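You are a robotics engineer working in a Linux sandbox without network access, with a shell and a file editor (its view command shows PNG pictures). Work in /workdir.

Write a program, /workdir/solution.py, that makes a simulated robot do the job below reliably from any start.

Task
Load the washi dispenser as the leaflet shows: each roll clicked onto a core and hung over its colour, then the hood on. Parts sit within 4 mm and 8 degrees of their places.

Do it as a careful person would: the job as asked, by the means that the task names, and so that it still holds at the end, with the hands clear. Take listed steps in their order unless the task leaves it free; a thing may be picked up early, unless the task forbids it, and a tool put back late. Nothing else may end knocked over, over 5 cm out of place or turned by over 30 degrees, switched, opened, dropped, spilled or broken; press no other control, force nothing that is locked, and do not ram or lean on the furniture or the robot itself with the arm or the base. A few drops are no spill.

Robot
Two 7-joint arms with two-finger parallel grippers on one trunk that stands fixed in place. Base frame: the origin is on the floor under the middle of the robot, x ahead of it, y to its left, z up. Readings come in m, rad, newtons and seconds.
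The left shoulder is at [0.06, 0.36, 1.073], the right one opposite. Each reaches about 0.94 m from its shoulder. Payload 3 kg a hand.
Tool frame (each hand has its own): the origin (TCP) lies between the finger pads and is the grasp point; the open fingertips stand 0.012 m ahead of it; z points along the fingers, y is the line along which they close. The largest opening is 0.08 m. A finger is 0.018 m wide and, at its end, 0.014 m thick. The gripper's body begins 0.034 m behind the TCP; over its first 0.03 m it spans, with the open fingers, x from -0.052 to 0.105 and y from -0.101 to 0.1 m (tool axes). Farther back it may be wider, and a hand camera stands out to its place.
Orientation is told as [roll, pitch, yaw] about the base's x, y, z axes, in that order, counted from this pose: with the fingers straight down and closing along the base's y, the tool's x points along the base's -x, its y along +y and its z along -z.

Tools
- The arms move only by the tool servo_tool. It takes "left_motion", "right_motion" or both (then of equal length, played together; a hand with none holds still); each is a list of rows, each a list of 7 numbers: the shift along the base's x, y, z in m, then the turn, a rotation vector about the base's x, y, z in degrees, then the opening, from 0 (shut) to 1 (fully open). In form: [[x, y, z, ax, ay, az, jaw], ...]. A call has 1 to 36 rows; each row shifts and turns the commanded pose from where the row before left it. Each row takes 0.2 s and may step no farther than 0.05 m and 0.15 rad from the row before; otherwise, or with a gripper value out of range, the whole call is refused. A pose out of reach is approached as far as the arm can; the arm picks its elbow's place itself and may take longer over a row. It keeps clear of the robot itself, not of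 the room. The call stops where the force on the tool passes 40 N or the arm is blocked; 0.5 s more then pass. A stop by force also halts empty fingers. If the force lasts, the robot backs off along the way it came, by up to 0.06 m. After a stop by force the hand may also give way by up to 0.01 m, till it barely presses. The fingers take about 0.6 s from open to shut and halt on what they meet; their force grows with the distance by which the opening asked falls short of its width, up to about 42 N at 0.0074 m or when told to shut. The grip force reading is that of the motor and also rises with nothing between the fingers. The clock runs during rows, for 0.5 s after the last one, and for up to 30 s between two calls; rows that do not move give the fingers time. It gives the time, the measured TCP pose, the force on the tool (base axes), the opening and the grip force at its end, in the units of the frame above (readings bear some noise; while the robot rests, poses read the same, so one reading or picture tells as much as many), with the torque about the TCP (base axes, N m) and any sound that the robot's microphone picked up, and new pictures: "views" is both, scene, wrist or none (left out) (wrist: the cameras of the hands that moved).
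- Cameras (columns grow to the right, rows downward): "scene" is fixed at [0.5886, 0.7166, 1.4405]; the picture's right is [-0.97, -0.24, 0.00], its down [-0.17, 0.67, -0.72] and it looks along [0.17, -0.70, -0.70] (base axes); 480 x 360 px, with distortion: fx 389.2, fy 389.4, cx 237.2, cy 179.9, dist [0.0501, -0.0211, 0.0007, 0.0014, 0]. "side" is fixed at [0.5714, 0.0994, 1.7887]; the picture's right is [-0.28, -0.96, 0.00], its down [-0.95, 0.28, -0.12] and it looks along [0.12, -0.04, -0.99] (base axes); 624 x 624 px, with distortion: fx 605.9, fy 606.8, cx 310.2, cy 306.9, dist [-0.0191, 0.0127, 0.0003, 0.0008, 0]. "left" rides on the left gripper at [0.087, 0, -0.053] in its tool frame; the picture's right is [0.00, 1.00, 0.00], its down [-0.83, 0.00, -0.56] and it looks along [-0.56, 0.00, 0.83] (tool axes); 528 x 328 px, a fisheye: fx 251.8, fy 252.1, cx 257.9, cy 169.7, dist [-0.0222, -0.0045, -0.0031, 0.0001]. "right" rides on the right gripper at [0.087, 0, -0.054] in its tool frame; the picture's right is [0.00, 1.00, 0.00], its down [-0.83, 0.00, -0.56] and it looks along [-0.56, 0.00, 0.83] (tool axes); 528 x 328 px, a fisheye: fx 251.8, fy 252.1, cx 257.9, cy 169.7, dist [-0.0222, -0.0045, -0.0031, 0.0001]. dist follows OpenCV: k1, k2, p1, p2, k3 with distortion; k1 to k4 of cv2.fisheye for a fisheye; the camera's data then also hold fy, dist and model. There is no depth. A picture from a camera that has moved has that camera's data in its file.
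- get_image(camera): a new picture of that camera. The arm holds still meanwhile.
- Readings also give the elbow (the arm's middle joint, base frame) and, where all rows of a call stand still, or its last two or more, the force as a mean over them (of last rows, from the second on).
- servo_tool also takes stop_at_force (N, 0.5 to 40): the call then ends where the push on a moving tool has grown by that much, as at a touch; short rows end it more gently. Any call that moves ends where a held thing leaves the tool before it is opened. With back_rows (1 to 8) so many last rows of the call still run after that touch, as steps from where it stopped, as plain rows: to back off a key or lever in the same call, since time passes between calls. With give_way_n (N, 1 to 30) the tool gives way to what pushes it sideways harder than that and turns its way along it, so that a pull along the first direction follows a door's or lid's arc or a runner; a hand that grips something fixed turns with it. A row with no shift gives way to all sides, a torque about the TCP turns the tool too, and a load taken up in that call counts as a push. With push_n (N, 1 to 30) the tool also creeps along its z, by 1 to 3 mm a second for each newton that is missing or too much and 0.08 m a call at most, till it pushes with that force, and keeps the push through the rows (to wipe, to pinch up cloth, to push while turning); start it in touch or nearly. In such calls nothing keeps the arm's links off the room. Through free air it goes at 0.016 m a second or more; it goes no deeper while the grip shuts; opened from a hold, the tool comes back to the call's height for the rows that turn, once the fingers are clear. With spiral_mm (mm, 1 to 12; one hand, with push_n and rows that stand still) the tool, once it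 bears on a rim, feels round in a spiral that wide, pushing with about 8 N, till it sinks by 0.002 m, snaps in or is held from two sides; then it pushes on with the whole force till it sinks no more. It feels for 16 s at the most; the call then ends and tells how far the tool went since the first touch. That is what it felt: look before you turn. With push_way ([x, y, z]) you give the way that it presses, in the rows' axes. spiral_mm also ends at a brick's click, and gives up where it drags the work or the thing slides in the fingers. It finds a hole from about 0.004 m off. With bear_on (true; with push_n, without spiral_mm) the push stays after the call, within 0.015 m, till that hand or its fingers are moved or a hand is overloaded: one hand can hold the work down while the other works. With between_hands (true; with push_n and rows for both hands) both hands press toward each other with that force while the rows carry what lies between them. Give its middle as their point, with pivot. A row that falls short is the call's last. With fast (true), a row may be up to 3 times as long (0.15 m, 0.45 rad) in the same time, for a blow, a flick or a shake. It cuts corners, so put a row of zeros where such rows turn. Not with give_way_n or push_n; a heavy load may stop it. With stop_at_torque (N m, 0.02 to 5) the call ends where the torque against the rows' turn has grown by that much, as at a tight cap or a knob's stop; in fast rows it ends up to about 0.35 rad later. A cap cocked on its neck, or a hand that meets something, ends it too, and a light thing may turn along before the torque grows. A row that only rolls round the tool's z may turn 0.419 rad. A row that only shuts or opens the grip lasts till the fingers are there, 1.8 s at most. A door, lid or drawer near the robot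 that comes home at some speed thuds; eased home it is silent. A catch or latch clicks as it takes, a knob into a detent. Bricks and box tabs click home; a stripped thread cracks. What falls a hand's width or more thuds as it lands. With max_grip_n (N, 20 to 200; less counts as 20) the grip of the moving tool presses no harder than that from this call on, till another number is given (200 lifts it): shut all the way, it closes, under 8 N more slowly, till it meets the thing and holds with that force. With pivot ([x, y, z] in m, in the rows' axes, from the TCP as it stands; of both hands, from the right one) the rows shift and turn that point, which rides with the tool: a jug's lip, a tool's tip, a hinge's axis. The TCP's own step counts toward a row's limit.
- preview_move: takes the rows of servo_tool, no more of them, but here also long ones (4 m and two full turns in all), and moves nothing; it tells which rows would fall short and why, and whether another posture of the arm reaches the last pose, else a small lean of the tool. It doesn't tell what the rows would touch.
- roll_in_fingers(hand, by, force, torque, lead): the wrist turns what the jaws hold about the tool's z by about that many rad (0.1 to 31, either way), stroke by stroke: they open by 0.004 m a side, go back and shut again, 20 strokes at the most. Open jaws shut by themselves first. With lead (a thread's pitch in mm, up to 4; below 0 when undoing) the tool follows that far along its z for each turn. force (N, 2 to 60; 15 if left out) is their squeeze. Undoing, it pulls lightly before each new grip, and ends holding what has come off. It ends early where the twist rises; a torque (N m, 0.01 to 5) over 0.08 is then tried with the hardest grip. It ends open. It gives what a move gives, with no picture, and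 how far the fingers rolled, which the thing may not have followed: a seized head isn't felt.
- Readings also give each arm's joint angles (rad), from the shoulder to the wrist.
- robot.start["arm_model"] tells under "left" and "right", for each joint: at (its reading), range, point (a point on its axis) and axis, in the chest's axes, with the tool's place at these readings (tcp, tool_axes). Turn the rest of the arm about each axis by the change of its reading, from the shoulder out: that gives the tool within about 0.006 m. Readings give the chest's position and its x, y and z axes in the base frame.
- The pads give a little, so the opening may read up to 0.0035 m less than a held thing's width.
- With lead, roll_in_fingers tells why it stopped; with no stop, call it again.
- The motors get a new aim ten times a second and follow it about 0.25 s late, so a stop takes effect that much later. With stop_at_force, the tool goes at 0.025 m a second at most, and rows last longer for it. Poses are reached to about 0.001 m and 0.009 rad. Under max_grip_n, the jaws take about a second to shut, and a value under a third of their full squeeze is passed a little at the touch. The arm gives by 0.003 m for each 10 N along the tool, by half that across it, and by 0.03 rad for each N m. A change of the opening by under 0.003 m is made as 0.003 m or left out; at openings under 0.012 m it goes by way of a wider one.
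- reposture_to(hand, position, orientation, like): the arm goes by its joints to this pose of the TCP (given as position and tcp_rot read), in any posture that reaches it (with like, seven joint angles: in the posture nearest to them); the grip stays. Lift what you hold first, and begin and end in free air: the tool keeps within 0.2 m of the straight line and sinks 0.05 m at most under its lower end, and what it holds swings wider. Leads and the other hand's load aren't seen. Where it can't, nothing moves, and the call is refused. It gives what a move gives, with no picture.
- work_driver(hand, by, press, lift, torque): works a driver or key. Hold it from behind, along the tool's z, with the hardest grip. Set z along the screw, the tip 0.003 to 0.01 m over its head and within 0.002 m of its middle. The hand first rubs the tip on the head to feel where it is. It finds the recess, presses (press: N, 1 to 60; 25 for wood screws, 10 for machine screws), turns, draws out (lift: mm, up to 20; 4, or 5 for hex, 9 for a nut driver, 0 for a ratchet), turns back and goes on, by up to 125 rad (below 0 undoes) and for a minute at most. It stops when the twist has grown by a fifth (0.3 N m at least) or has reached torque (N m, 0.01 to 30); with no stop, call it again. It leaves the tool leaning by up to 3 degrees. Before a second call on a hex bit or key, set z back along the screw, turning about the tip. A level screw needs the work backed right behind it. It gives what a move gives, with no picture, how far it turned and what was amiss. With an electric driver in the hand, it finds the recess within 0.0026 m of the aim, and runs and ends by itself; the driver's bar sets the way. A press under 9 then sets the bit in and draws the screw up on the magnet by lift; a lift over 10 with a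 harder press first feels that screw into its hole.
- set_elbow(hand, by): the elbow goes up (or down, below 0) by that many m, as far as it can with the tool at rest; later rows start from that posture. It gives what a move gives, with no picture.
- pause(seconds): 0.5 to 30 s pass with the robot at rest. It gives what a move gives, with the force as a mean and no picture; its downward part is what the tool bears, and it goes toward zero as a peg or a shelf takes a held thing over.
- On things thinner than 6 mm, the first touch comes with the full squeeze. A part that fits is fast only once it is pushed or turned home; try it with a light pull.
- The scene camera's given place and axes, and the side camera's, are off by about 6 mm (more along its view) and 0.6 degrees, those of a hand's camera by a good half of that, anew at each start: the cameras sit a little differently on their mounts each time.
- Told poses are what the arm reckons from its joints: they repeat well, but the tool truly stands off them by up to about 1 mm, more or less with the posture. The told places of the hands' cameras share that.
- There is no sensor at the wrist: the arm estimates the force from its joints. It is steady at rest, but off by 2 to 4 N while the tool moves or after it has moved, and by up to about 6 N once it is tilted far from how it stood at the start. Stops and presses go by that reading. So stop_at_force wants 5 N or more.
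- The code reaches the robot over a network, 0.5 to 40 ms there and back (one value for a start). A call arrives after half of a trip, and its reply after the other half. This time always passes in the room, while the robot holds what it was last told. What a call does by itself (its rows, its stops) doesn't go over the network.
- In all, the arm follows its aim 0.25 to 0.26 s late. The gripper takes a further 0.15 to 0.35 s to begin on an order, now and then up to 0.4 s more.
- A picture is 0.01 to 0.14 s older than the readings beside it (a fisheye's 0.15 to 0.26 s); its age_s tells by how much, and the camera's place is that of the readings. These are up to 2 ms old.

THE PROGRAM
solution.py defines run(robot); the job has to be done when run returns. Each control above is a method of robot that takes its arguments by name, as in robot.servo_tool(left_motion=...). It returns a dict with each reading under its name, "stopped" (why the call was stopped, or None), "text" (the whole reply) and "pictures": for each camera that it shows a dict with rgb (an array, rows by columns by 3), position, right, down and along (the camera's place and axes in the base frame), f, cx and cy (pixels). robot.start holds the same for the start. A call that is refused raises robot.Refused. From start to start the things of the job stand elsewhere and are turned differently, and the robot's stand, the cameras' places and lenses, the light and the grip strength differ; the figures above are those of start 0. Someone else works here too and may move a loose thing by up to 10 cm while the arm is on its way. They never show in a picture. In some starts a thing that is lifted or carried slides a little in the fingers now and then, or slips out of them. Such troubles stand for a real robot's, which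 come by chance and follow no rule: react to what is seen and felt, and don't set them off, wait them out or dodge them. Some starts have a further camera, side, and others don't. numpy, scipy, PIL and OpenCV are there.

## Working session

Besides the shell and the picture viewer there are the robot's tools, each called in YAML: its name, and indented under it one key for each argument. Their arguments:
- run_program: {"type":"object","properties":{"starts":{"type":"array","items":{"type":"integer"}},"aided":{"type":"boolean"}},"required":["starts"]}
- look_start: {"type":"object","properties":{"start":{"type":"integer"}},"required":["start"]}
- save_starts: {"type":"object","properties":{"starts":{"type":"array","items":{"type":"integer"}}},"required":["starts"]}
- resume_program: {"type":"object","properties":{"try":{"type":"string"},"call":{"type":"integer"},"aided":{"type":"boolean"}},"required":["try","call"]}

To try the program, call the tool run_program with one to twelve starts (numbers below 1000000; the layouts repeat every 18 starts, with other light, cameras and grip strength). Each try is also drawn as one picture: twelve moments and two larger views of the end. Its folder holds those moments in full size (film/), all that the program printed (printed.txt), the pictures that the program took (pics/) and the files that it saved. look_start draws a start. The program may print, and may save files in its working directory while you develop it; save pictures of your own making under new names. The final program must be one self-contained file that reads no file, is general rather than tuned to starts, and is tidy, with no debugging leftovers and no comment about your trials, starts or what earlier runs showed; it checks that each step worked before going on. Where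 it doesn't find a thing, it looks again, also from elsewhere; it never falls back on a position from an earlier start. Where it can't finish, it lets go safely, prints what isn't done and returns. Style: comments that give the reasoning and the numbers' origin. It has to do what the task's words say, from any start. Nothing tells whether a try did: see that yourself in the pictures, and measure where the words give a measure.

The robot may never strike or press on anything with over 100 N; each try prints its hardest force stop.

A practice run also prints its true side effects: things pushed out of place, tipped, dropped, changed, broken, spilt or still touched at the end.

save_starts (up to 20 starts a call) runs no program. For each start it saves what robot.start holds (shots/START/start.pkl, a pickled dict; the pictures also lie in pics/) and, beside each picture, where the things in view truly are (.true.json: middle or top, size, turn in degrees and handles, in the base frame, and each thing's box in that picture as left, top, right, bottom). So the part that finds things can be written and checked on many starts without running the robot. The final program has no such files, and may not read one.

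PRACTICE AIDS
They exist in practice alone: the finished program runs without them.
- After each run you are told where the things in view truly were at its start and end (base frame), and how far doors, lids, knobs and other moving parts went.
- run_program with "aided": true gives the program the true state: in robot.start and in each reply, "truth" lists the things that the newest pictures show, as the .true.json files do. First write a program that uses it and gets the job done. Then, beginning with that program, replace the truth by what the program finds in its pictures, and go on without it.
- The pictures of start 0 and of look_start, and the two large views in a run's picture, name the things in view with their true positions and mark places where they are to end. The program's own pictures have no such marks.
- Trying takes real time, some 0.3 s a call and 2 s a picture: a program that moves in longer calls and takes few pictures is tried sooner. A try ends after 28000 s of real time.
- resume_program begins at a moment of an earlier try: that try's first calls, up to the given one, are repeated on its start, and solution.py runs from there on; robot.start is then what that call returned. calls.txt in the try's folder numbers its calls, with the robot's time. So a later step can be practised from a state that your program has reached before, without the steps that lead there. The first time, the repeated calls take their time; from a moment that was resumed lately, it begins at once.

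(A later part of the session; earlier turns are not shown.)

```bash
cd /workdir && cat src/f_eyes.py src/g_job.py
```

```text
# ---------------------------------------------------------------------------------------------------------------------
# Finding the things
# ---------------------------------------------------------------------------------------------------------------------
def nearest(views, point, count=3):
    """The views that show the point largest."""
    ring = drum(15 * MM, 0, count=6) + point
    return sorted((view for view in views if view.shows(ring).mean() > 0.6), key=lambda view: view.scale(point))[:count]


class Eyes:
    """Keeps the scene up to date from the hand cameras' pictures."""

    def __init__(self, robot, arms, scene):
        self.robot, self.arms, self.scene = robot, arms, scene

    def view(self, arm):
        picture = self.robot.get_image(camera=arm.side)["pictures"][arm.side]
        if arm.mount is None:
            told = shift(picture["position"])
            axes = np.transpose([picture["right"], picture["down"], picture["along"]])
            told[:3, :3] = Rotation.from_matrix(axes).as_matrix()
            arm.mount = np.linalg.inv(arm.pose) @ told
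        return View(arm, picture)

    # -- once, at the start ---------------------------------------------------------------------------------------

    def find_board(self, views):
        """The board is the rectangle of its size that has wood all round it. Its colour sets the white balance."""
        # Tried are all places on a table between 0.66 and 0.84 m high where the arms could work.
        shifts = grid(span(0.27, 0.012), span(0.24, 0.012), span(0.09, 0.03))
        pose, = scan(BOARD_PARTS, views, [shift((0.6, 0.0, 0.75))], shifts, 14 * MM)
        turns = [pose @ spin(Z, yaw) for yaw in span(12, 1.5)]
        pose, = scan(BOARD_PARTS, views, turns, grid(*[span(0.02, 0.005)] * 3), 7 * MM)
        points = apply(pose, grid(span(0.9 * BOARD_HALF[0], 0.01), span(0.9 * BOARD_HALF[1], 0.01), (0,)))
        if not all(view.shows(points).any() for view in views):
            return False
        for view in views:
            seen = np.median(view.read(view.rgb, view.project(points[view.shows(points)])[None])[0], axis=0)
            view.arm.gains = np.float32(np.exp(np.insert(CHROMA["board"], 1, 0)) * seen[1] / seen)
            view.balance()
        found = fit(BOARD_PARTS, views, pose, (10, 10, 10, 0, 0, 2))
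        self.scene.board = found.pose
        return found.agreement > 0.3

    def gauge(self, view):
        """The dispenser's edges in one view, or None. Each view gets a fit of its own, as the camera may be 6 mm off."""
        dispenser = self.scene.dispenser
        shifts = grid(span(0.016, 0.002), span(0.016, 0.002), (0,))
        pose, = scan(dispenser.parts(), [view], [dispenser.pose], shifts, 2.5 * MM)
        found = fit(dispenser.parts(), [view], pose, (3, 3, 5, 1, 1, 2), [dispenser.uprights(pose)])
        if found.agreement > 0.4 and found.sight > 0.3:
            return find_edges(dispenser.parts(), view, found.pose, 1.5, [dispenser.uprights(found.pose)])
        return None

    def calibrate(self, edges, overview):
        """Finds how the cameras truly sit: only with the true mounts do all views of the dispenser agree on its pose.

        Returns False if they can't be made to agree, as when the dispenser was moved between them.
        """
        guess, told = self.scene.dispenser.pose, [arm.mount for arm in self.arms]
        # The spreads of the dispenser's pose, of each mount and of the tool's pose in each view, by the robot's notes.
        spreads = [(5, 5, 5, 0, 0, 2)] + [(3, 3, 3, 0.4, 0.4, 0.4)] * 2 + [(0.4, 0.4, 0.4, 0.08, 0.08, 0.08)] * len(edges)
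        spreads = np.multiply(spreads, (MM, MM, MM, 1, 1, 1))

        def poses(values):
            changes = [nudge(each) for each in values.reshape(-1, 6) * spreads]
            return guess @ changes[0], dict(zip(self.arms, np.matmul(told, changes[1:3]))), changes[3:]

        def misses(values):
            dispenser, mounts, errors = poses(values)
            return np.concatenate([each.misses(dispenser, each.view.tool @ error @ mounts[each.view.arm])
                                   for each, error in zip(edges, errors)])

        values = np.zeros(spreads.size)
        for tolerance in (10, 3, 0.8):
            values = settle(misses, values, tolerance)
        hits = np.split(np.abs(misses(values)) < 1.2, np.cumsum([len(each.points) for each in edges[:-1]]))
        if min(each.mean() for each in hits) < 0.6:
            return False
        self.scene.dispenser.pose, mounts, _ = poses(values)
        for arm in self.arms:
            arm.mount = mounts[arm]
        board = raised(self.scene.board, self.scene.dispenser.pose[2, 3] - self.scene.board[2, 3])
        self.scene.board = fit(BOARD_PARTS, overview, board, (5, 5, 0, 0, 0, 1)).pose
        return True

    def find_cores(self, views):
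        """The frames of the cores that stand on posts."""
        cores = []
        for point in self.patches(views, "white", SEAT_Z + HUB_TOP, FLANGE_R + 2 * MM, 12, on_board=True):
            core = self.core(nearest(views, point), shift(point - HUB_TOP * Z))
            if core is not None and all(distance(core, other) > 2 * FLANGE_R for other in cores):
                cores.append(core)
        return cores

    # -- searching ------------------------------------------------------------------------------------------------

    def patches(self, views, material, height, radius, count, on_board=False):
        """Where, at that height over board or table, the views agree most on a patch of the material of that size."""
        step = 4 * MM
        xs, ys = span(0.3, step), span(0.6, step)
        points = apply(self.scene.board, grid(xs, ys, (0,))).reshape(len(xs), len(ys), 3)
        floor = self.scene.floor_height(points)
        points[..., 2] = floor + height
        votes, weights = 0, 0
        for view in views:
            pixels = view.project(points)
            rays = view.camera[:3, 3] - points
            # Near and steep views count most.
            weight = view.read(view.clear, pixels) * np.abs(0.3 * rays[..., 2] / np.sum(rays ** 2, axis=-1)) ** 3
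            votes, weights = votes + weight * view.read(view.shares[material], pixels), weights + weight
        votes = votes / (weights + 0.01) * (floor == self.scene.board[2, 3] if on_board else 1)
        away = np.hypot(*np.meshgrid(*[span(1.5 * radius, step)] * 2)) / radius
        middle, rim = 1.0 * (away < 1), 1.0 * (abs(away - 1.25) < 0.25)
        votes = cv2.filter2D(votes, -1, middle / middle.sum() - rim / rim.sum())
        tops = (votes == cv2.dilate(votes, np.ones((11, 11)))) & (votes > 0.03)
        tops &= clearance(points[..., None, :], self.scene.room()) > 0      # the leaflet has pictures of everything
        return points[tops][np.argsort(-votes[tops])[:count]]

    def search(self, thing, views, thorough):
        """The likeliest sighting of a missing thing, or None. Unless `thorough`, it must lie as such things do."""
        best = None
        for height in thing.heights if thorough else thing.heights[:1]:
            for point in self.patches(views, thing.material, height, thing.radius, 3, thing is self.scene.dispenser):
                near = nearest(views, point)
                guesses = thing.guesses(near, point, thorough) if near else []
                if guesses:
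                    found = best_fit(thing.parts(), near, guesses, thing.spread, self.scene.screens(thing))
                    # A dozen points of outline can agree by chance, as with the wood's grain.
                    if found.sight > 0.35 and found.evidence > (best.evidence if best else 12):
                        best = found
                        if best.agreement > thing.sure + 0.15:
                            return best
        return best

    # -- close looks ----------------------------------------------------------------------------------------------

    def confirm(self, thing, views):
        """Measures the thing anew where it should be, give or take 16 mm. If it isn't there, it is missing."""
        parts, blocks = thing.parts(), self.scene.screens(thing)
        shifted = scan(parts, views, [thing.pose], grid(span(0.016, 0.002), span(0.016, 0.002), (0,)), 2 * MM)
        found = best_fit(parts, views, [thing.pose, *shifted], thing.spread, blocks)
        for twin in thing.twins(found.pose):
            other = fit(parts, views, twin, thing.spread, blocks)
            if other.evidence > 1.1 * abs(found.evidence):
                found = other
        if found.sight < 0.15:
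            return True         # too little of it is in sight to say anything new
        if found.agreement < thing.sure - 0.1:
            thing.lose()
            return False
        self.scene.update(thing, found.pose)
        return True

    def review(self, view, but):
        """Marks as missing whatever the view should show plainly and doesn't: someone has moved it."""
        for thing in self.scene.things:
            if thing is not but and not thing.placed and view.scale(thing.pose[:3, 3]) < 1.1 * MM:
                found = fit(thing.parts(), [view], thing.pose, thing.spread, self.scene.screens(thing), (4, 2))
                if found.sight > 0.6 and found.agreement < thing.sure - 0.3:
                    thing.lose()

    @staticmethod
    def core(views, guess):
        """The frame of a core that stands on its post within 12 mm of the guess, or None."""
        pose, = scan(CORE_PARTS, views, [guess], grid(span(0.012, 0.002), span(0.012, 0.002), (0,)), 2 * MM)
        found = fit(CORE_PARTS, views, pose, (3, 3, 0.3, 0, 0, 0), reaches=WIDE[1:])
        return found.pose if found.agreement > 0.5 else None


# ---------------------------------------------------------------------------------------------------------------------
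# The job
# ---------------------------------------------------------------------------------------------------------------------
# Angles between the fingers and a thing's axis, and what each costs. A lean buys reach but leaves less pad on the rim.
FROM_ABOVE = Hold({0: 0, -12: 0.6, 12: 0.6, -24: 1.6, 24: 1.6, -33: 3, -45: 6, 45: 6})
ACROSS = Hold({side * lean: cost for side in (-1, 1) for lean, cost in ((90, 0), (80, 1), (100, 1), (70, 3), (110, 3))})
HALF_WAY = Hold({-45: 0, -38: 1, 45: 1.5, 54: 1.5, -54: 1.5, -135: 1, -126: 1.5, 135: 1, 126: 1.5, -90: 3, 90: 3})
EITHER_END = Hold({end + lean: cost for end in (0, 180) for lean, cost in FROM_ABOVE.leans.items()})
BY_KNOB = Hold(FROM_ABOVE.leans, width=20 * MM, opening=46 * MM, least_back=0)
# For a roll that has fallen into a tight place: with the very fingertips, or, if it stands, by its faces over the pins.
BY_TIPS = replace(EITHER_END, opening=53 * MM, least_back=10 * MM)
BY_FACES = Hold({-90: 3, 90: 3}, width=16 * MM, opening=30 * MM, least_back=19 * MM, hinge=(1, 0, 0))
CARRY_STEP = 30 * MM        # 0.15 m/s with something in the hand
HIGH = 0.19                 # over the board: a move by the joints may sink 0.05 m, and the hood on is 0.09 m tall
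# Where to aim, try by try, in the dispenser's axes: twice where the picture says, then 2 mm (the play) around that.
SECOND_TRIES = np.array([(0, 0, 0), (0, 0, 0), (2, 0, 0), (-2, 0, 0), (0, 2, 0), (0, -2, 0)]) * MM


class Dropped(Exception):
    """The hand has lost what it held."""


class Job:
    def __init__(self, robot):
        self.arms = [Arm(robot, "left"), Arm(robot, "right")]
        self.scene = Scene()
        self.eyes = Eyes(robot, self.arms, self.scene)
        self.planner = Planner(self.arms, self.scene)

    def do(self):
        """Takes one step after another, each chosen by how things stand. Without trouble there are about 25."""
        self.survey()
        for _ in range(100):
            waiting = [roll for roll in self.scene.rolls if not roll.placed]
            if self.scene.missing():
                self.find(self.scene.missing()[0])
            elif waiting:
                # They go in the leaflet's order; only a roll that no grip can get at waits for the others to make room.
                if not (any(self.advance(roll) for roll in waiting) or self.clear_hood_away()):
                    raise Unfinished(f"no grip gets at the {waiting[0].name}")
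            elif not self.scene.hood.placed:
                self.cover()
            else:
                return
        raise Unfinished("too many steps went wrong")

    # -- getting about --------------------------------------------------------------------------------------------

    def high(self, pose):
        return raised(pose, max(0, self.scene.board[2, 3] + HIGH - pose[2, 3]))

    def travel(self, arm, goal, q_goal, onward=()):
        """Brings the empty hand to the goal, in a posture from which it can go on through the stops `onward`."""
        self.park(self.planner.other(arm))
        stops = self.planner.free_way(arm, goal, q_goal, onward)
        if stops is not None:
            return arm.move(*stops)
        arm.move(self.high(arm.aim))
        return self.swing(arm, self.high(goal), arm.chain.moved(q_goal, self.high(goal))) and arm.move(goal)

    def swing(self, arm, goal, q_goal, splits=2):
        """Goes by the joints, which takes the tool on a curve. Where that swings out too far, it goes in halves."""
        postures = np.linspace(arm.q, q_goal, 15)
        tools = arm.chain.forward(postures)[0]
        if (not splits or self.planner.hand_clearance(tools, arm.opening).min() > 15 * MM) and arm.reposture(goal, q_goal):
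            return True
        middle = shift((arm.aim[:3, 3] + goal[:3, 3]) / 2 - tools[7, :3, 3]) @ tools[7]
        return (splits > 0 and self.swing(arm, middle, arm.chain.moved(postures[7], middle), splits - 1)
                and self.swing(arm, goal, q_goal, splits - 1))

    def park(self, arm):
        if distance(arm.aim, PARKED[arm.side]) > 0.02:
            arm.move(self.high(arm.aim))
            goal = PARKED[arm.side], self.planner.parked[arm]
            if not self.swing(arm, *goal):
                arm.move(*self.planner.free_way(arm, *goal) or [arm.aim])

    def look(self, point, yaw, lean, reach, arms=None):
        """A view of the point from the given side, as a list that is empty if no arm has a pose for it."""
        choices = []
        for arm in arms or self.arms:
            cost, tool, q = self.planner.viewpoint(arm, point, yaw, lean, reach)
            choices.append((cost + (distance(arm.aim, PARKED[arm.side]) < 0.02), arm, tool, q))     # rather the one at work
        cost, arm, tool, q = min(choices, key=lambda choice: choice[0])
        return [self.eyes.view(arm)] if np.isfinite(cost) and self.travel(arm, tool, q) else []

    def look_around(self, point, arms=None):
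        """Views from two sides, 70 degrees apart, which tell depth as one cannot."""
        return self.look(point, -35, 0, 0.2, arms) + self.look(point, 35, 0, 0.2, arms)

    # -- finding things -------------------------------------------------------------------------------------------
< truncated lines 262-327 >
...0, 60)]
        if thing.last is not None:
            places[:0] = [(np.append(thing.last[:2], board[2, 3]), yaw, 0.26) for yaw in (0, -50, 50)]
        for point, yaw, reach in places:
            views = self.look(point, yaw, 15, reach)
            found = views and self.eyes.search(thing, views, thorough=True)
            if found and found.agreement > thing.sure - 0.25:
                # Only close pictures taken after that one count, since the thing may still have been on the move.
                views = self.look_around(found.pose[:3, 3])
                found = views and self.eyes.search(thing, views, thorough=True)
                # They show 150 points of a roll's outline or more; its likeness on leaflet or bay matches 20 at most.
                if found and found.agreement > thing.sure - 0.1 and found.evidence > 35:
                    self.scene.update(thing, found.pose)
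                    return
        raise Unfinished(f"the {thing.name} was not found")

    # -- what every move of a thing shares ------------------------------------------------------------------------

    def pick(self, thing, plan, views):
        """Takes the thing after a last look. Returns False, with the hand empty and clear, if that failed."""
        arm, planned = plan.arm, thing.pose
        hover = raised(plan.take, HOVER)
        arm.opening = plan.hold.opening
        if self.travel(arm, hover, arm.chain.moved(plan.q, hover), [plan.take, *plan.stops()]):
            view = self.eyes.view(arm)
            if self.eyes.confirm(thing, [view, *views]):
                self.eyes.review(view, but=thing)
            # The plan holds as long as the change is within the room that it left around the hand.
            if self.scene.missing() or distance(planned, thing.pose) > 4 * MM:
                return False
            frame = thing.nearest_like(thing.pose, planned)
            if turn_between(frame, planned) > 6:
                return False
            take = self.planner.backed_off(frame @ shift(-plan.grip[:3, 3]) @ plan.grip, thing, frame, plan.hold)
            if arm.move(raised(take, 25 * MM)) and not arm.feel(take, 12):
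                arm.jaws(0)
                if abs(arm.width - plan.hold.width) < 6 * MM:
                    plan.take, plan.grip = take, np.linalg.inv(frame) @ arm.pose
                    return True
                self.let_go(plan)
            arm.move(hover)
        self.planner.failed[arm].append(plan.take)
        return False

    @staticmethod
    def let_go(plan):
        """Opens in two stages, so that the thing comes to rest between the pads before they leave it."""
        plan.arm.jaws(np.clip(plan.arm.width + 2 * MM, plan.hold.width, plan.hold.opening))
        plan.arm.jaws(plan.hold.opening)

    @staticmethod
    def check_grip(plan):
        if "left the tool" in (plan.arm.stopped or "") or abs(plan.arm.width - plan.hold.width) > 8 * MM:
            raise Dropped

    def carry(self, plan, *stops):
        arrived = plan.arm.move(*stops, step=CARRY_STEP)
        self.check_grip(plan)
        return arrived

    def lower(self, plan, put, near):
        """Lowers the held thing, by feel from `near` over its place. Returns how far over its place it came to rest."""
        if self.carry(plan, raised(put, near)):
            plan.arm.feel(raised(put, -4 * MM), 6)
            self.check_grip(plan)
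        return plan.arm.pose[2, 3] - put[2, 3]

    def bring(self, thing, plan, aim, near, slack, fasten=None, views=()):
        """Takes the thing, sets it on its target and lets go. Returns whether it got there.

        `aim` finds the target in a view from over it. The thing is there when it comes to rest no more than `slack`
        too high and `fasten`, if given, has worked. Where that fails, the thing goes back to where it came from.
        """
        if not self.pick(thing, plan, views):
            return False
        arm, held = plan.arm, np.linalg.inv(plan.grip)
        axes = self.scene.dispenser.pose[:3, :3]
        done = False
        try:
            stops = [*plan.stops()[:2], raised(plan.put, thing.hover)]
            for offset in SECOND_TRIES:
                if not self.carry(plan, *stops):
                    break
                view = self.eyes.view(arm)
                if plan.hold is not BY_FACES:       # held by its faces, a roll cannot tip
                    found = thing.in_hand(view, held)
                    if found.agreement > thing.sure - 0.2:
                        held = np.linalg.inv(view.tool) @ found.pose
                target = aim(view)
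                if target is None:
                    break
                put = shift(axes @ offset) @ thing.nearest_like(target, plan.put @ held) @ np.linalg.inv(held)
                if turn_between(put, plan.put) > 20:
                    break       # it has turned in the fingers by more than the plan left room for
                done = self.lower(plan, put, near) < slack and (fasten is None or fasten(arm, put))
                if done:
                    break
                stops = [raised(arm.aim, put[2, 3] + thing.hover - arm.aim[2, 3])]
            if not done:
                self.planner.failed[arm].append(plan.put)
                put = shift(thing.pose[:3, 3] - (plan.take @ held)[:3, 3]) @ plan.take
                self.carry(plan, *(raised(pose, plan.height - pose[2, 3]) for pose in (arm.aim, plan.put, put)))
                self.lower(plan, put, 25 * MM)
            thing.pose = arm.pose @ held
        except Dropped:
            done = False
            thing.lose(arm.pose)
        self.let_go(plan)
        arm.move(raised(arm.aim, HOVER))
        return done

    def set_down(self, thing, plan, views=()):
        self.bring(thing, plan, lambda view: plan.target, near=12 * MM, slack=5 * MM, views=views)

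    def over_dispenser(self, thing, view):
        """The place of a roll or the hood, from a new measure of the dispenser; None if that has gone."""
        return self.scene.place(thing) if self.eyes.confirm(self.scene.dispenser, [view]) else None

    # -- the rolls ------------------------------------------------------------------------------------------------

    def advance(self, roll):
        """Tries the roll's next step. Returns False, having done nothing, if there is no way to."""
        step, next_hold = (self.toward_bay, HALF_WAY) if roll.cored else (self.toward_core, FROM_ABOVE)
        return step(roll) or any(self.shift_aside(roll, hold, next_hold) for hold in (EITHER_END, BY_TIPS, BY_FACES))

    def toward_core(self, roll):
        if not self.scene.cores:
            self.check_posts()
        # The best core is the one that is easiest to take again, and of equals the one with the shortest way.
        cores = np.array(self.scene.cores)
        costs = self.planner.ease(roll, cores, HALF_WAY) + distance(cores, self.scene.dispenser.pose) / 0.1
        costs[distance(cores, roll.pose) < ROLL_R] = 0      # a roll that has fallen onto a core stays with that one
        for index in np.argsort(costs):
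            pressers = [arm for arm in self.arms if self.planner.ease(roll, cores[[index]], FROM_ABOVE, [arm])[0] < 6]
            if not pressers:
                continue
            # A roll that is awkward for the arm that reaches the core is first laid where that arm has it easy.
            if (self.planner.ease(roll, [roll.pose], FROM_ABOVE, pressers)[0] > 4
                    and self.shift_aside(roll, FROM_ABOVE, FROM_ABOVE, pressers)):
                return True
            plan = self.planner.plan(roll, FROM_ABOVE, [(0, cores[index])])
            if plan:
                self.give_core(roll, plan, index)
                return True
        return False

    def shift_aside(self, roll, hold, next_hold, next_arms=None):
        """Sets the roll down on a free spot, if there is one where the next grip is easier."""
        def ease(frames):
            return 2 * self.planner.ease(roll, frames, next_hold, next_arms)

        if hold is BY_FACES:
            rests = [upright(ROLL_R * Z, azimuth, 90) for azimuth in range(0, 360, 90)]
        else:
            lying = spin(X, 180 * (roll.pose[2, 2] < 0 and roll.cored))
            rests = [raised(lying, -apply(lying, roll.outline())[:, 2].min())]
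        spots = self.scene.free_spots(roll, roll.pose[:3, 3], 45 * MM)
        plan = self.planner.plan(roll, hold, [(cost, shift(spot) @ rest) for cost, spot in spots for rest in rests], ease)
        if plan is None or ease([plan.target])[0] + 2 > ease([roll.pose])[0]:
            return False
        self.set_down(roll, plan)
        return True

    def give_core(self, roll, plan, index):
        """Presses the roll onto the core. It is fast when the click was heard, or when the core came up with it."""
        bare = False

        def aim(view):
            """If the post is bare, the core may be stuck in the roll; lowering the roll tells."""
            nonlocal bare
            core = self.eyes.core([view], plan.target)
            bare = core is None
            return plan.target if bare else core

        def click(arm, put):
            heard = arm.text
            if not arm.stopped:
                return False        # the roll met nothing
            if arm.pose[2, 3] - put[2, 3] > 5 * MM:     # the catch is 2 mm short of home, so this is the hub's edge
                arm.seek_hole()
                heard = arm.text
                put = raised(arm.pose, put[2, 3] - arm.pose[2, 3])
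                if arm.pose[2, 3] - put[2, 3] > 5 * MM:
                    return False
            # Harder and harder, up to just under the 40 N at which the arm stops; it gives 3 mm for each 10 N.
            for force in (23, 28, 33, 37):
                if "snap" not in heard:
                    arm.feel(raised(put, -17 * MM), force)
                    self.check_grip(plan)
                    heard = arm.text
                    arm.play(way(arm.aim, [put]))
            return "snap" in heard or bare

        if self.bring(roll, plan, aim, near=22 * MM, slack=HUB_TOP + ROLL_HALF + 3 * MM, fasten=click):
            roll.cored, roll.last = True, None
        if roll.cored or bare:
            del self.scene.cores[index]

    def toward_bay(self, roll):
        """Hangs the roll; or first stands it on its rim near its bay, if all that costs less than the grip as it is."""
        bay = self.scene.place(roll)
        if self.scene.hangs(roll):      # it has slipped from the fingers right into its bay
            self.check_hung([roll], self.look_around(bay[:3, 3]))
            return True
        hangers = [arm for arm in self.arms if np.isfinite(self.planner.ease(roll, [bay], ACROSS, [arm])[0])]
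        if not hangers:
            return False

        def ease(frames):
            return self.planner.ease(roll, frames, ACROSS, hangers)

        direct, detour = self.planner.plan(roll, ACROSS, [(0, bay)]), None
        worth = ease([roll.pose])[0] if direct else np.inf
        if worth > 4:
            stands = [(cost + abs(yaw) / 45, shift(spot + ROLL_R * Z) @ spin(Z, yaw) @ shift(-bay[:3, 3]) @ bay)
                      for cost, spot in self.scene.free_spots(roll, bay[:3, 3], 40 * MM) for yaw in range(-135, 181, 45)]
            detours = [self.planner.plan(roll, hold, stands, ease) for hold in (HALF_WAY, BY_FACES)]
            detour = min(filter(None, detours), key=lambda plan: plan.cost, default=None)
        if detour and detour.cost < worth:
            self.set_down(roll, detour)
        elif direct and self.bring(roll, direct, lambda view: self.over_dispenser(roll, view), 36 * MM, 3 * MM):
            self.check_hung([roll], [self.eyes.view(direct.arm)])
        return bool(direct or detour)

    def check_hung(self, rolls, views):
        if self.eyes.confirm(self.scene.dispenser, views):
            for roll in rolls:
                roll.placed = self.eyes.confirm(roll, views) and self.scene.hangs(roll)

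    # -- the hood -------------------------------------------------------------------------------------------------

    def clear_hood_away(self):
        """Sets the hood down well away from all else, as it may block a fallen roll. Returns False if it can't."""
        scene, hood = self.scene, self.scene.hood
        standing = shift(-scene.board[:3, 3] - HOOD_FOOT * Z) @ scene.board
        spots = scene.free_spots(hood, hood.pose[:3, 3], np.linalg.norm(HOOD_HALF) + 10 * MM)
        plan = self.planner.plan(hood, BY_KNOB, [(cost, shift(spot) @ standing) for cost, spot in spots])
        if plan is None or distance(plan.target, hood.pose) < 0.05:
            return False
        self.set_down(hood, plan, self.look_around(hood.pose[:3, 3] - 0.04 * Z))
        return True

    def cover(self):
        scene, hood = self.scene, self.scene.hood
        if distance(hood.pose, scene.place(hood)) > 0.03:       # else it is on, but badly, and veils the rolls
            self.check_hung(scene.rolls, self.look_around(scene.dispenser.pose[:3, 3] + AXLE_Z * Z))
            if scene.missing() or not all(roll.placed for roll in scene.rolls):
                return
        views = self.look_around(hood.pose[:3, 3] - 0.04 * Z)
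        if not self.eyes.confirm(hood, views):
            return
        plan = self.planner.plan(hood, BY_KNOB, [(0, scene.place(hood))])
        if plan is None:
            raise Unfinished("no grip gets at the hood")
        # The plinth is 5 mm high, so a hood that stops half of that too high stands on it and not around it.
        if self.bring(hood, plan, lambda view: self.over_dispenser(hood, view), hood.hover, 2.5 * MM, views=views):
            seat = scene.place(hood)[:3, 3]
            knob = hood.knob(self.look_around(seat - 0.02 * Z), seat)
            # With one wall on the plinth the knob would be 2.5 mm too high, and the lean would put it 7 mm aside.
            # Too low it cannot be, though glare on its top may make it look so.
            miss = knob.pose[:3, 3] - seat
            hood.placed = knob.agreement > 0.3 and np.hypot(*miss[:2]) < 4 * MM and miss[2] < 2 * MM

    # -- the end --------------------------------------------------------------------------------------------------

    def withdraw(self):
        """Sets down what a hand may still hold, and brings both hands clear."""
        for arm in self.arms if self.scene.board is not None else ():
            if arm.opening == 0:
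                arm.feel(raised(arm.aim, self.scene.board[2, 3] + 15 * MM - arm.aim[2, 3]), 6)
                arm.jaws(FROM_ABOVE.opening)
            self.park(arm)


def run(robot):
    job = Job(robot)
    try:
        job.do()
    except (Unfinished, robot.Refused) as reason:
        undone = [thing.name for thing in (*job.scene.rolls, job.scene.hood) if not thing.placed]
        print(f"Not finished: {reason}. Not in place: {', '.join(undone)}.")
    finally:
        job.withdraw()
```

```bash
cd /workdir && cat src/c_vision.py src/d_things.py
```

```text
# ---------------------------------------------------------------------------------------------------------------------
# Pictures: what colour a pixel is, where an outline runs, and the pose that puts the outline there
# ---------------------------------------------------------------------------------------------------------------------
# log(R/G) and log(B/G) of the materials under white light, read from pictures of them. The hood's knob is "yellow".
CHROMA = {"white": (0, 0), "board": (-0.125, -0.06), "wood": (0.16, -0.345),
          "red": (0.68, -0.085), "orange": (0.42, -0.32), "yellow": (0.17, -0.68),
          "green": (-0.155, -0.29), "blue": (-0.305, 0.18), "purple": (0.245, 0.28)}
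WIDE, NARROW = (6, 4, 3, 2, 1.5), (3, 2, 1.5)       # how many pixels off an edge is sought, round by round


class View:
    """One picture of a hand camera."""

    def __init__(self, arm, picture):
        self.arm, self.tool, self.width, self.lens = arm, arm.pose, arm.width, picture
        self.rgb = cv2.GaussianBlur(picture["rgb"].astype(np.float32), (0, 0), 0.6)
        # The lens lights a circle of 1.05 rad about its axis; within it, the fingers hide what lies behind them.
        self.clear = np.zeros(self.rgb.shape[:2], np.float32)
        cv2.circle(self.clear, (round(picture["cx"]), round(picture["cy"])), round(0.99 * picture["f"]), 1, -1)
        self.clear[:2] = self.clear[-18:] = 0
        for side in (-1, 1):
            pad = grid((-10, 10), (-1, 18), (13.5, -14))
            link = grid((-14, 14), (14, 38), (-8, -36))
            for finger in (pad, link):
                self.cover(apply(self.tool, (finger * MM + arm.width / 2 * Y) * (1, side, 1)))
        self.balance()

    def cover(self, points):
        """Marks what these points surround as hidden."""
        cv2.fillConvexPoly(self.clear, cv2.convexHull(self.project(points).round().astype(np.int32)), 0)

    def balance(self):
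        """Takes the camera's colour cast out. `shares` then tells how well each pixel fits each material."""
        log = np.log(self.rgb * self.arm.gains + 4)
        chroma = log[..., ::2] - log[..., 1:2]
        fits = []
        for own in np.float32(list(CHROMA.values())):
            # Glare pales a colour and shade deepens it, by about a third; its hue stays.
            depth = np.clip(chroma @ own / (own @ own + 1e-9), 0.72, 1.8)
            fits.append(np.exp(-np.sum((chroma - depth[..., None] * own) ** 2, axis=-1) / (2 * 0.06 ** 2)))
        self.shares = dict(zip(CHROMA, fits / (np.sum(fits, axis=0) + 0.01)))
        # A clear wall has no colour, but dims what is behind it by a tenth or so: only steps in this layer mean anything.
        self.shares["glass"] = -6 * log.mean(axis=-1)

    @property
    def camera(self):
        return self.tool @ self.arm.mount

    def project(self, points, camera=None):
        """The pixels of points, by OpenCV's fisheye model."""
        camera = self.camera if camera is None else camera
        local = (points - camera[:3, 3]) @ camera[:3, :3]
        off_axis = np.hypot(local[..., 0], local[..., 1]) + 1e-12
        theta = np.minimum(np.arctan2(off_axis, local[..., 2]), 1.5)
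        scale = theta * np.polyval([*self.lens["dist"][::-1], 1], theta ** 2) / off_axis
        return local[..., :2] * scale[..., None] * (self.lens["f"], self.lens["fy"]) + (self.lens["cx"], self.lens["cy"])

    @staticmethod
    def read(layer, pixels):
        """The values of a picture-sized layer at the pixels (at least two axes of them); 0 outside."""
        where = pixels.reshape(len(pixels), -1, 2).astype(np.float32)
        return cv2.remap(layer, where, None, cv2.INTER_LINEAR).reshape(pixels.shape[:-1] + layer.shape[2:])

    def shows(self, points, blocks=()):
        """Which of the points are in the picture and behind neither the hand nor any of the blocks."""
        shown = self.read(self.clear, self.project(points)[None])[0] > 0.99
        if blocks:
            sight = unit(self.camera[:3, 3] - points)[:, None] * np.arange(2, 90, 4)[:, None] * MM
            shown &= clearance(points[:, None] + sight, blocks) > 0
        return shown

    def scale(self, point):
        """The length that one pixel spans at the point."""
        return np.linalg.norm(point - self.camera[:3, 3]) / self.lens["f"]


@dataclass
class Part:
    """A convex part of a thing. The parts of one thing are stacked along its z."""
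    corners: np.ndarray
    material: str
    side: int = 1               # 1: the material lies inside the outline, -1: outside
    skirt: float = 0.0          # a side wall this high lies under it, whose foot could be taken for the outline


def along_ring(ring, spacing):
    """Evenly spaced points on a closed line, and the way along it at each."""
    steps = np.roll(ring, -1, axis=0) - ring
    ends = np.cumsum(np.linalg.norm(steps, axis=1))
    count = int(np.clip(ends[-1] / spacing, 8, 200))
    at = (np.arange(count) + 0.5) * ends[-1] / count
    index = np.searchsorted(ends, at)
    along = unit(steps[index])
    return ring[index] + steps[index] - along * (ends[index] - at)[:, None], along


def outlines(parts, view, pose, spacing):
    """The stretches of outline where the camera should see a material end, `spacing` pixels from point to point.

    Yields the material, the points, the way along the outline and the way toward the material, in the base frame.
    """
    eye = (view.camera[:3, 3] - pose[:3, 3]) @ pose[:3, :3]
    # Of stacked parts, one can only hide those that lie farther along z from the eye.
    parts = sorted(parts, key=lambda part: max(part.corners[:, 2].min() - eye[2], eye[2] - part.corners[:, 2].max()))
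    rings, walls = [], []
    for part in parts:
        rays = part.corners - eye
        local = rays @ around(eye, unit(rays).mean(axis=0))[:3, :3]
        ring = cv2.convexHull(np.float32(1e3 * local[:, :2] / local[:, 2:]), returnPoints=False).ravel()
        rings.append(part.corners[ring])
        walls.append(unit(np.cross(rays[ring], np.roll(rays[ring], -1, axis=0))))
    pixel = view.scale(pose[:3, 3])
    for rank, part in enumerate(parts):
        points, along = along_ring(rings[rank], spacing * pixel)
        inward = part.side * unit(np.cross(points - eye, along))
        stretches = {}
        open_ = part.skirt * inward[:, 2] < 0.6 * pixel
        for other_rank, other in enumerate(parts):
            # Outlines less than two pixels apart blur into one, so neither of them is used.
            inside = (unit(points - eye) @ walls[other_rank].T).min(axis=1) * view.lens["f"]
            if other.material == "glass":
                open_ &= (inside > 2) | (other_rank >= rank)        # it hides nothing
            elif other is not part:
                if other_rank > rank and other.material != part.material:
                    stretches[other.material] = stretches.get(other.material, False) | open_ & (inside > 2)
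                open_ &= inside < -2
        stretches[None] = open_
        for behind, chosen in stretches.items():
            # Shade greys the white parts, so a colour next to them tells their outline better.
            material, side = (behind, -1) if behind and part.material == "white" else (part.material, 1)
            if chosen.any():
                yield material, apply(pose, points[chosen]), along[chosen] @ pose[:3, :3].T, side * inward[chosen] @ pose[:3, :3].T


def scan(parts, views, poses, shifts, gap, count=1):
    """Tries each pose at each shift. Returns the `count` poses, each at its best shift, that explain most outline.

    The two sides of an outline are read `gap` away from it, so that is how finely the tries have to be spaced.
    """
    scores = np.zeros((len(poses), len(shifts)))
    for score, pose in zip(scores, poses):
        for view in views:
            for material, points, _, inward in outlines(parts, view, pose, 9):
                inner, outer = (view.project(points + side * gap * inward + shifts[:, None]) for side in (1, -1))
                contrast = view.read(view.shares[material], inner) - view.read(view.shares[material], outer)
                score += np.sum((np.clip(contrast, -1, 1) - 0.1) * view.read(view.clear, outer), axis=1)
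    return [shift(shifts[scores[best].argmax()]) @ poses[best] for best in np.argsort(-scores.max(axis=1))[:count]]


@dataclass
class Edges:
    """Where one view shows the outline of a thing: each point of the thing lies on a line normal . pixel = level."""
    view: View
    points: np.ndarray      # in the thing's frame
    normals: np.ndarray
    levels: np.ndarray
    shown: int              # how many points of the outline were in sight, found or not ...
    total: int              # ... and how many it has

    def misses(self, pose, camera=None):
        return np.sum(self.view.project(apply(pose, self.points), camera) * self.normals, axis=1) - self.levels


def find_edges(parts, view, pose, reach, blocks):
    """Looks across the outline, `reach` pixels either way, for the sharpest change of colour where the material ends."""
    across = np.arange(-reach - 2, reach + 2.1, 0.5)
    found, shown, total = [np.empty((0, 6))], 0, 0
    for material, points, along, inward in outlines(parts, view, pose, 3.5):
        total += len(points)
        usable = view.shows(points, blocks)
        points, along, inward = points[usable], along[usable], inward[usable]
        if not len(points):
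            continue
        shown += len(points)
        pixels = view.project(points)
        tangents = unit(view.project(points + 1e-4 * along) - pixels)
        normals = tangents[:, ::-1] * (1, -1)
        normals *= np.sign(np.sum(normals * (view.project(points + 1e-4 * inward) - pixels), axis=1))[:, None]
        strip = (pixels[:, None, None] + normals[:, None, None] * across[:, None, None]
                 + tangents[:, None, None] * np.array([[-1.2], [0], [1.2]]))
        colour, share = (view.read(layer, strip).mean(axis=2) for layer in (view.rgb, view.shares[material]))
        change = np.linalg.norm(colour[:, 4:-2] - colour[:, 2:-4], axis=-1)     # one sample more than `ends` each way
        ends = np.clip(share[:, 8:] - share[:, :-8], 0, 0.6)
        peaks = (change[:, 1:-1] >= change[:, :-2]) & (change[:, 1:-1] > change[:, 2:])
        rating = peaks * (ends > 0.2) * ends * change[:, 1:-1] * np.exp(-0.5 * (across[4:-4] / reach) ** 2)
        rows = np.flatnonzero(rating.max(axis=1) > 0)
        best = rating[rows].argmax(axis=1)
        before, peak, after = (change[rows, best + step] for step in range(3))
        offset = across[best + 4] + 0.25 * (before - after) / (before - 2 * peak + after)   # the top of a parabola
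        found.append(np.column_stack([(points[rows] - pose[:3, 3]) @ pose[:3, :3], normals[rows],
                                      np.sum(pixels[rows] * normals[rows], axis=1) + offset]))
    found = np.vstack(found)
    return Edges(view, found[:, :3], found[:, 3:5], found[:, 5], shown, total)


def nudge(change):
    """A small motion: a shift in m and a rotation vector in degrees."""
    pose = shift(change[:3])
    pose[:3, :3] = cv2.Rodrigues(np.radians(change[3:]))[0]
    return pose


def settle(misses, values, tolerance):
    """Gauss-Newton steps toward values that make the misses (pixels) small. Each value is in units of its own prior
    spread about 0; a miss counts less and less past `tolerance`, as it is then likely another thing's edge."""
    for _ in range(3):
        now = misses(values)
        slopes = np.array([misses(values + step) - now for step in 1e-3 * np.eye(len(values))]) / 1e-3
        weighted = slopes / (tolerance ** 2 + now ** 2 + now ** 4 / (4 * tolerance ** 2))
        values = values - np.linalg.solve(weighted @ slopes.T + np.eye(len(values)), weighted @ now + values)
    return values


@dataclass
class Sighting:
    pose: np.ndarray
    agreement: float        # the share of the outline in sight that was found where the pose has it
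    sight: float            # the share of the outline that was in sight
    evidence: float         # points found, less half of those missed


def fit(parts, views, guess, spread, blocks=(), reaches=WIDE):
    """Refines a pose. `spread` says how far it may be off along (mm) and about (degrees) each of its own axes."""
    spread = np.multiply(spread, (MM, MM, MM, 1, 1, 1))
    values = np.zeros(6)

    def misses(trial):
        return np.concatenate([[], *(each.misses(guess @ nudge(trial * spread)) for each in edges)])

    for reach in reaches:
        edges = [find_edges(parts, view, guess @ nudge(values * spread), reach, blocks) for view in views]
        values = settle(misses, values, 0.4 * reach)
    shown = sum(each.shown for each in edges)
    hits = np.sum(np.abs(misses(values)) < 1.2)
    return Sighting(guess @ nudge(values * spread), hits / max(shown, 1), shown / max(sum(each.total for each in edges), 1),
                    hits - (shown - hits) / 2)


def best_fit(parts, views, guesses, spread, blocks=(), reaches=WIDE):
    return max((fit(parts, views, guess, spread, blocks, reaches) for guess in guesses), key=lambda found: found.evidence)


# ---------------------------------------------------------------------------------------------------------------------
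# The things: how each looks, what room it takes and how it is held
# ---------------------------------------------------------------------------------------------------------------------
BOARD_PARTS = [Part(box(BOARD_HALF, 0, -BOARD_THICK), "wood", side=-1)]
FLANGE = Part(drum(FLANGE_R, FLANGE_Z, -ROLL_HALF), "white")
CORE_PARTS = [FLANGE, Part(drum(HUB_R, -ROLL_HALF, HUB_TOP), "white")]
KNOB_PARTS = [Part(drum(KNOB_R, *KNOB_Z), "yellow"), Part(drum(STEM_R, HOOD_ROOF, KNOB_Z[0]), "yellow")]


class Thing:
    """Something loose. While it is missing, `pose` is None and `last` tells where to begin looking.

    A search begins with patches of `material` about `radius` in size at each of the `heights` over the floor, the
    likeliest first. `spread` is how far a guess may be off (see fit), `sure` the agreement that settles the matter.
    """
    pose = last = None
    placed = False

    def lose(self, pose=None):
        self.last, self.pose, self.placed = (self.pose if pose is None else pose)[:3, 3], None, False

    def twins(self, pose):
        """Other poses that look much the same."""
        return []


class Dispenser(Thing):
    name = "dispenser"
    material, radius, heights = "wood", PLATE[1], (PLATE[2],)
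    spread, sure = (3, 3, 0.3, 0, 0, 2), 0.5

    @staticmethod
    def parts():
        patches = [Part(box((PATCH_HALF, PATCH_HALF), PLINTH[2]) + (PATCH_X, y, 0), colour)
                   for colour, y in zip(COLOURS, BAY_Y)]
        return [Part(box(PLATE, PLATE[2]), "wood", skirt=PLATE[2]), *patches]

    def guesses(self, views, point, thorough):
        poses = [upright(point - PLATE[2] * Z, yaw) for yaw in range(0, 360, 4)]
        return scan(self.parts(), views, poses, grid(span(0.03, 0.005), span(0.04, 0.005), (0,)), 5 * MM)

    @staticmethod
    def uprights(pose):
        return block(pose, UPRIGHT[0], 3 * BAY_PITCH + UPRIGHT[1], UPRIGHT[2])

    def blocks(self):
        return [block(self.pose, *PLATE[:2], PLINTH[2]), self.uprights(self.pose)]


class Roll(Thing):
    # It may lie, stand, sit on a post, or have fallen on the bays or on the hood.
    radius, heights = 27 * MM, np.array([9, 22, 41, 58, 72]) * MM
    spread, sure = (4, 4, 4, 8, 8, 0), 0.65
    symmetry, turn_cost = 10, 0         # any of the hand's turns will do
    hover = 48 * MM         # held this far over its place, it hides neither a core nor a bay

    def __init__(self, colour):
        self.material, self.name = colour, colour + " roll"
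        self.cored = False

    def parts(self, width=np.inf):
        tape = drum(ROLL_R, -ROLL_HALF, ROLL_HALF)
        cards = [drum(CARD_R, side * (ROLL_HALF + 0.01 * MM)) for side in (1, -1)]
        if self.cored:
            pins = [drum(PIN_R, HUB_TOP, PIN_Z), drum(PIN_R, -PIN_Z, FLANGE_Z)]
            return [Part(tape, self.material), FLANGE, *(Part(corners, "white") for corners in [cards[0], *pins])]
        # Without a core the roll goes oval in a grip of that width, along y. The pads make it read 1.5 mm short.
        oval = (1, min(1, (width + 1.5 * MM) / (2 * ROLL_R)), 1)
        return [Part(tape * oval, self.material), *(Part(corners * oval, "white") for corners in cards)]

    def guesses(self, views, point, thorough):
        tilts = range(0, 181 if self.cored else 91, 18) if thorough or self.cored else (0, 15)
        poses = [upright(point, azimuth, tilt) for tilt in tilts
                 for azimuth in np.linspace(0, 360, 1 + round(15 * np.sin(np.radians(tilt))), endpoint=False)]
        shifts = grid(span(0.015, 0.003), span(0.015, 0.003), span(0.006, 0.006))
        return scan(self.parts(), views, poses, shifts, 2.5 * MM, count=3)

    def twins(self, pose):
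        # Which side the flange is on is known from the post, until the roll has once gone missing.
        return [pose @ spin(X, 180)] if self.cored and self.last is not None else []

    def in_hand(self, view, held):
        """The pads centre a roll and square it up; it can only slide and turn in their plane."""
        parts = self.parts(view.width)
        guess = view.tool @ shift(held[:3, 3] * (1, 0, 1)) @ spin(Y, np.degrees(np.arctan2(held[0, 2], held[2, 2])))
        shifts = grid(span(0.014, 0.002), (0,), span(0.014, 0.002)) @ view.tool[:3, :3].T
        others = scan(parts, [view], [guess @ spin(Y, turn) for turn in span(24, 4)], shifts, 1.5 * MM, count=4)
        found = best_fit(parts, [view], [guess, *others], self.spread)
        view.cover(apply(found.pose, parts[0].corners))
        return found

    def outline(self):
        pins = [(0, 0, -PIN_Z), (0, 0, PIN_Z)] if self.cored else np.empty((0, 3))
        return np.vstack([drum(ROLL_R, -ROLL_HALF, ROLL_HALF, count=12), pins])

    def blocks(self):
        frame = around(self.pose[:3, 3], self.pose[:3, 2])
        cos, sin = abs(frame[2, 2]), abs(frame[2, 0])
        half_x = ROLL_R * cos + (ROLL_HALF + MM) * sin
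        top = (self.outline() @ frame[2, :3]).max()
        return [block(frame, half_x, ROLL_R, top, min(half_x, ROLL_R) * cos)]

    @staticmethod
    def over_ground(scene, frames, points):
        """How high the points are over what the fingertips must not touch, and which way is up."""
        on_plinth = clearance(points[..., None, :] * (1, 1, 0), scene.dispenser.blocks()[:1]) < 4 * MM
        return points[..., 2] - scene.floor_height(points, margin=4 * MM) - on_plinth * (PLINTH[2] + MM), Z

    @staticmethod
    def nearest_like(target, pose):
        """Of the poses that come to the same as the target, the one least turned from `pose`."""
        return aligned(pose, target[:3, 3], target[:3, 2])


class Hood(Thing):
    name = "hood"
    material, radius, heights = "yellow", 13 * MM, np.array([73, 90, 110, 130, 55, 35]) * MM     # of its knob
    spread, sure = (3, 3, 3, 2, 4, 2), 0.55
    symmetry, turn_cost = 180, 2        # with the jaws along its length, the camera sees both its ends
    hover = 65 * MM         # its rim is then 12 mm over the hung rolls

    @staticmethod
    def parts(width=None):
        # The eye looks through two walls, but through only one where it sees out of the open bottom.
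        rim = HOOD_FOOT + 1.2 * MM      # where the rounded edge shows
        return [Part(box(HOOD_HALF, rim, HOOD_ROOF), "glass"), Part(box(HOOD_HALF - HOOD_WALL, rim), "glass", side=-1),
                *KNOB_PARTS]

    @staticmethod
    def knob(views, point):
        pose, = scan(KNOB_PARTS, views, [shift(point)], grid(*[span(0.012, 0.002)] * 3), 2 * MM)
        return fit(KNOB_PARTS, views, pose, (3, 3, 3, 0, 0, 0))

    def guesses(self, views, point, thorough):
        knob = self.knob(views, point)
        if knob.agreement < 0.3:
            return []
        tilts = grid(span(90, 10), span(24, 12)) if thorough else grid(span(8, 4), (0,))
        poses = [knob.pose @ spin(Z, yaw) @ spin(X, nod) @ spin(Y, tilt)
                 for yaw in range(-90, 90, 6 if thorough else 4) for tilt, nod in tilts]
        return scan(self.parts()[:2], views[:2], poses, np.zeros((1, 3)), (6 if thorough else 4) * MM, count=4)

    def in_hand(self, view, held):
        """What lies behind the clear walls has stronger edges than they have, so only two motions are looked for:
        the knob sliding down between the pads, and the hood swinging about them."""
        guess, = scan(KNOB_PARTS, [view], [view.tool @ held], grid((0,), (0,), np.arange(-12, 3) * MM), 1.5 * MM)
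        guess = fit(KNOB_PARTS, [view], guess, (0.4, 0.4, 2, 0, 0, 0), reaches=NARROW).pose
        swings = [guess @ spin(held[1, :3], swing) for swing in span(4, 0.5)]
        others = scan(self.parts(), [view], swings, np.zeros((1, 3)), MM, count=2)
        return best_fit(self.parts(), [view], [guess, *others], (0.6, 0.6, 0.6, 0.4, 0.6, 0.4), reaches=NARROW)

    @staticmethod
    def outline():
        return grid(span(HOOD_HALF[0], 0.03), span(HOOD_HALF[1], 0.017), (HOOD_FOOT,))

    def blocks(self):
        frame = upright(self.pose[:3, 3], np.degrees(np.arctan2(-self.pose[0, 1], self.pose[1, 1])))
        corners = apply(np.linalg.inv(frame) @ self.pose, box(HOOD_HALF, HOOD_FOOT, HOOD_ROOF))
        low, high = corners.min(axis=0), corners.max(axis=0)
        return [block(frame @ shift((low + high) / 2), *(high - low) / 2),
                block(self.pose, KNOB_R, KNOB_R, KNOB_Z[1], KNOB_R)]

    @staticmethod
    def over_ground(scene, frames, points):
        """Here it is the roof that lies under the fingertips."""
        return apply(np.linalg.inv(frames), points)[..., 2] - HOOD_ROOF, frames[..., :3, 2]

    @staticmethod
    def nearest_like(target, pose):
        return min((target, target @ spin(Z, 180)), key=lambda each: turn_between(each, pose))


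class Scene:
    """Where the program believes things to be."""

    def __init__(self):
        self.board = None       # the middle of its top, y toward the cores
        self.posts = []         # the frame that a core has on each post
        self.cores = []         # the frames of the cores that are still free
        self.dispenser, self.rolls, self.hood = Dispenser(), [Roll(colour) for colour in COLOURS], Hood()
        self.things = [self.dispenser, *self.rolls, self.hood]

    def missing(self):
        return [thing for thing in self.things if thing.pose is None]

    def place(self, thing):
        """Where a roll or the hood is to end. The leaflet shows every flange toward the red end."""
        if thing is self.hood:
            return self.dispenser.pose @ shift((0, 0, PLATE[2] - HOOD_FOOT))
        return self.dispenser.pose @ upright((0, BAY_Y[self.rolls.index(thing)], AXLE_Z), -90, 90)

    def hangs(self, roll):
        """Whether the roll is in its bay, with 1 mm and 2 degrees less than the task allows for what is mismeasured."""
        bay = self.place(roll)
        return distance(roll.pose, bay) < 3 * MM and abs(roll.pose[:3, 2] @ bay[:3, 2]) > np.cos(np.radians(6))

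    def update(self, thing, pose):
        thing.pose = pose
        if thing is self.dispenser:
            for carried in self.things:
                if carried.placed:
                    carried.pose = self.place(carried)

    def floor_height(self, points, margin=0.0):
        """The height of the board or the table under the points."""
        local = (points - self.board[:3, 3]) @ self.board[:3, :2]
        return self.board[2, 3] - BOARD_THICK * np.any(np.abs(local) > np.add(BOARD_HALF, margin), axis=-1)

    def floor(self):
        return [block(self.board, *BOARD_HALF, 0), block(self.board, 2, 2, -BOARD_THICK)]

    def room(self):
        """Fences: the table ends at a wall 0.24 m right of the board, and the leaflet leans back behind the board."""
        fences = [block(self.board @ shift((0, -BOARD_HALF[1] - 0.235 - 1, 0)), 2, 1, 2)]
        for top in np.arange(1, 5) * 0.065:     # four steps up the leaflet, which goes back by half its height
            fences.append(block(self.board @ shift((BOARD_HALF[0] + 0.07 + top / 2 + 0.5, 0, 0)), 0.5, 0.35, top))
        return fences

    def standing(self, *without):
        """What is known to stand on board and table."""
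        blocks = [block(post, POST_R, POST_R, POST_TOP - SEAT_Z, POST_R) for post in self.posts]
        for core in self.cores:
            blocks += [block(core, FLANGE_R, FLANGE_R, HUB_TOP, FLANGE_R), block(core, 7 * MM, 7 * MM, PIN_Z)]
        for thing in self.things:
            if thing.pose is not None and thing not in without:
                blocks += thing.blocks()
        return blocks

    def blocks(self, *without):
        """What the hands must clear. While a thing is missing it may stand anywhere, as tall as the hood when on."""
        return [block(self.board, 1, 1, KNOB_Z[1] - HOOD_FOOT + PLATE[2])] if self.missing() else self.standing(*without)

    def screens(self, thing):
        """What may hide the thing from the cameras."""
        if thing is self.hood:
            return []       # it is taller than all else, and a wall hidden here and there does no harm
        if thing is self.dispenser and thing.pose is not None:
            return self.standing(thing, self.hood) + [thing.uprights(thing.pose)]
        return self.standing(thing, self.hood)

    def free_spots(self, thing, near, room):
        """(cost, position) of spots on the board with that much room around them; the nearer, the cheaper."""
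        spots = apply(self.board, grid(span(0.12, 0.02), span(0.32, 0.02), (0,)))
        gap = clearance(spots[:, None], self.blocks(thing))
        cost = np.linalg.norm(spots[:, :2] - near[:2], axis=1) / 0.1 + shortfall(gap, room + 25 * MM, room)
        return [(each, spot) for each, spot in zip(cost, spots) if np.isfinite(each)]
```

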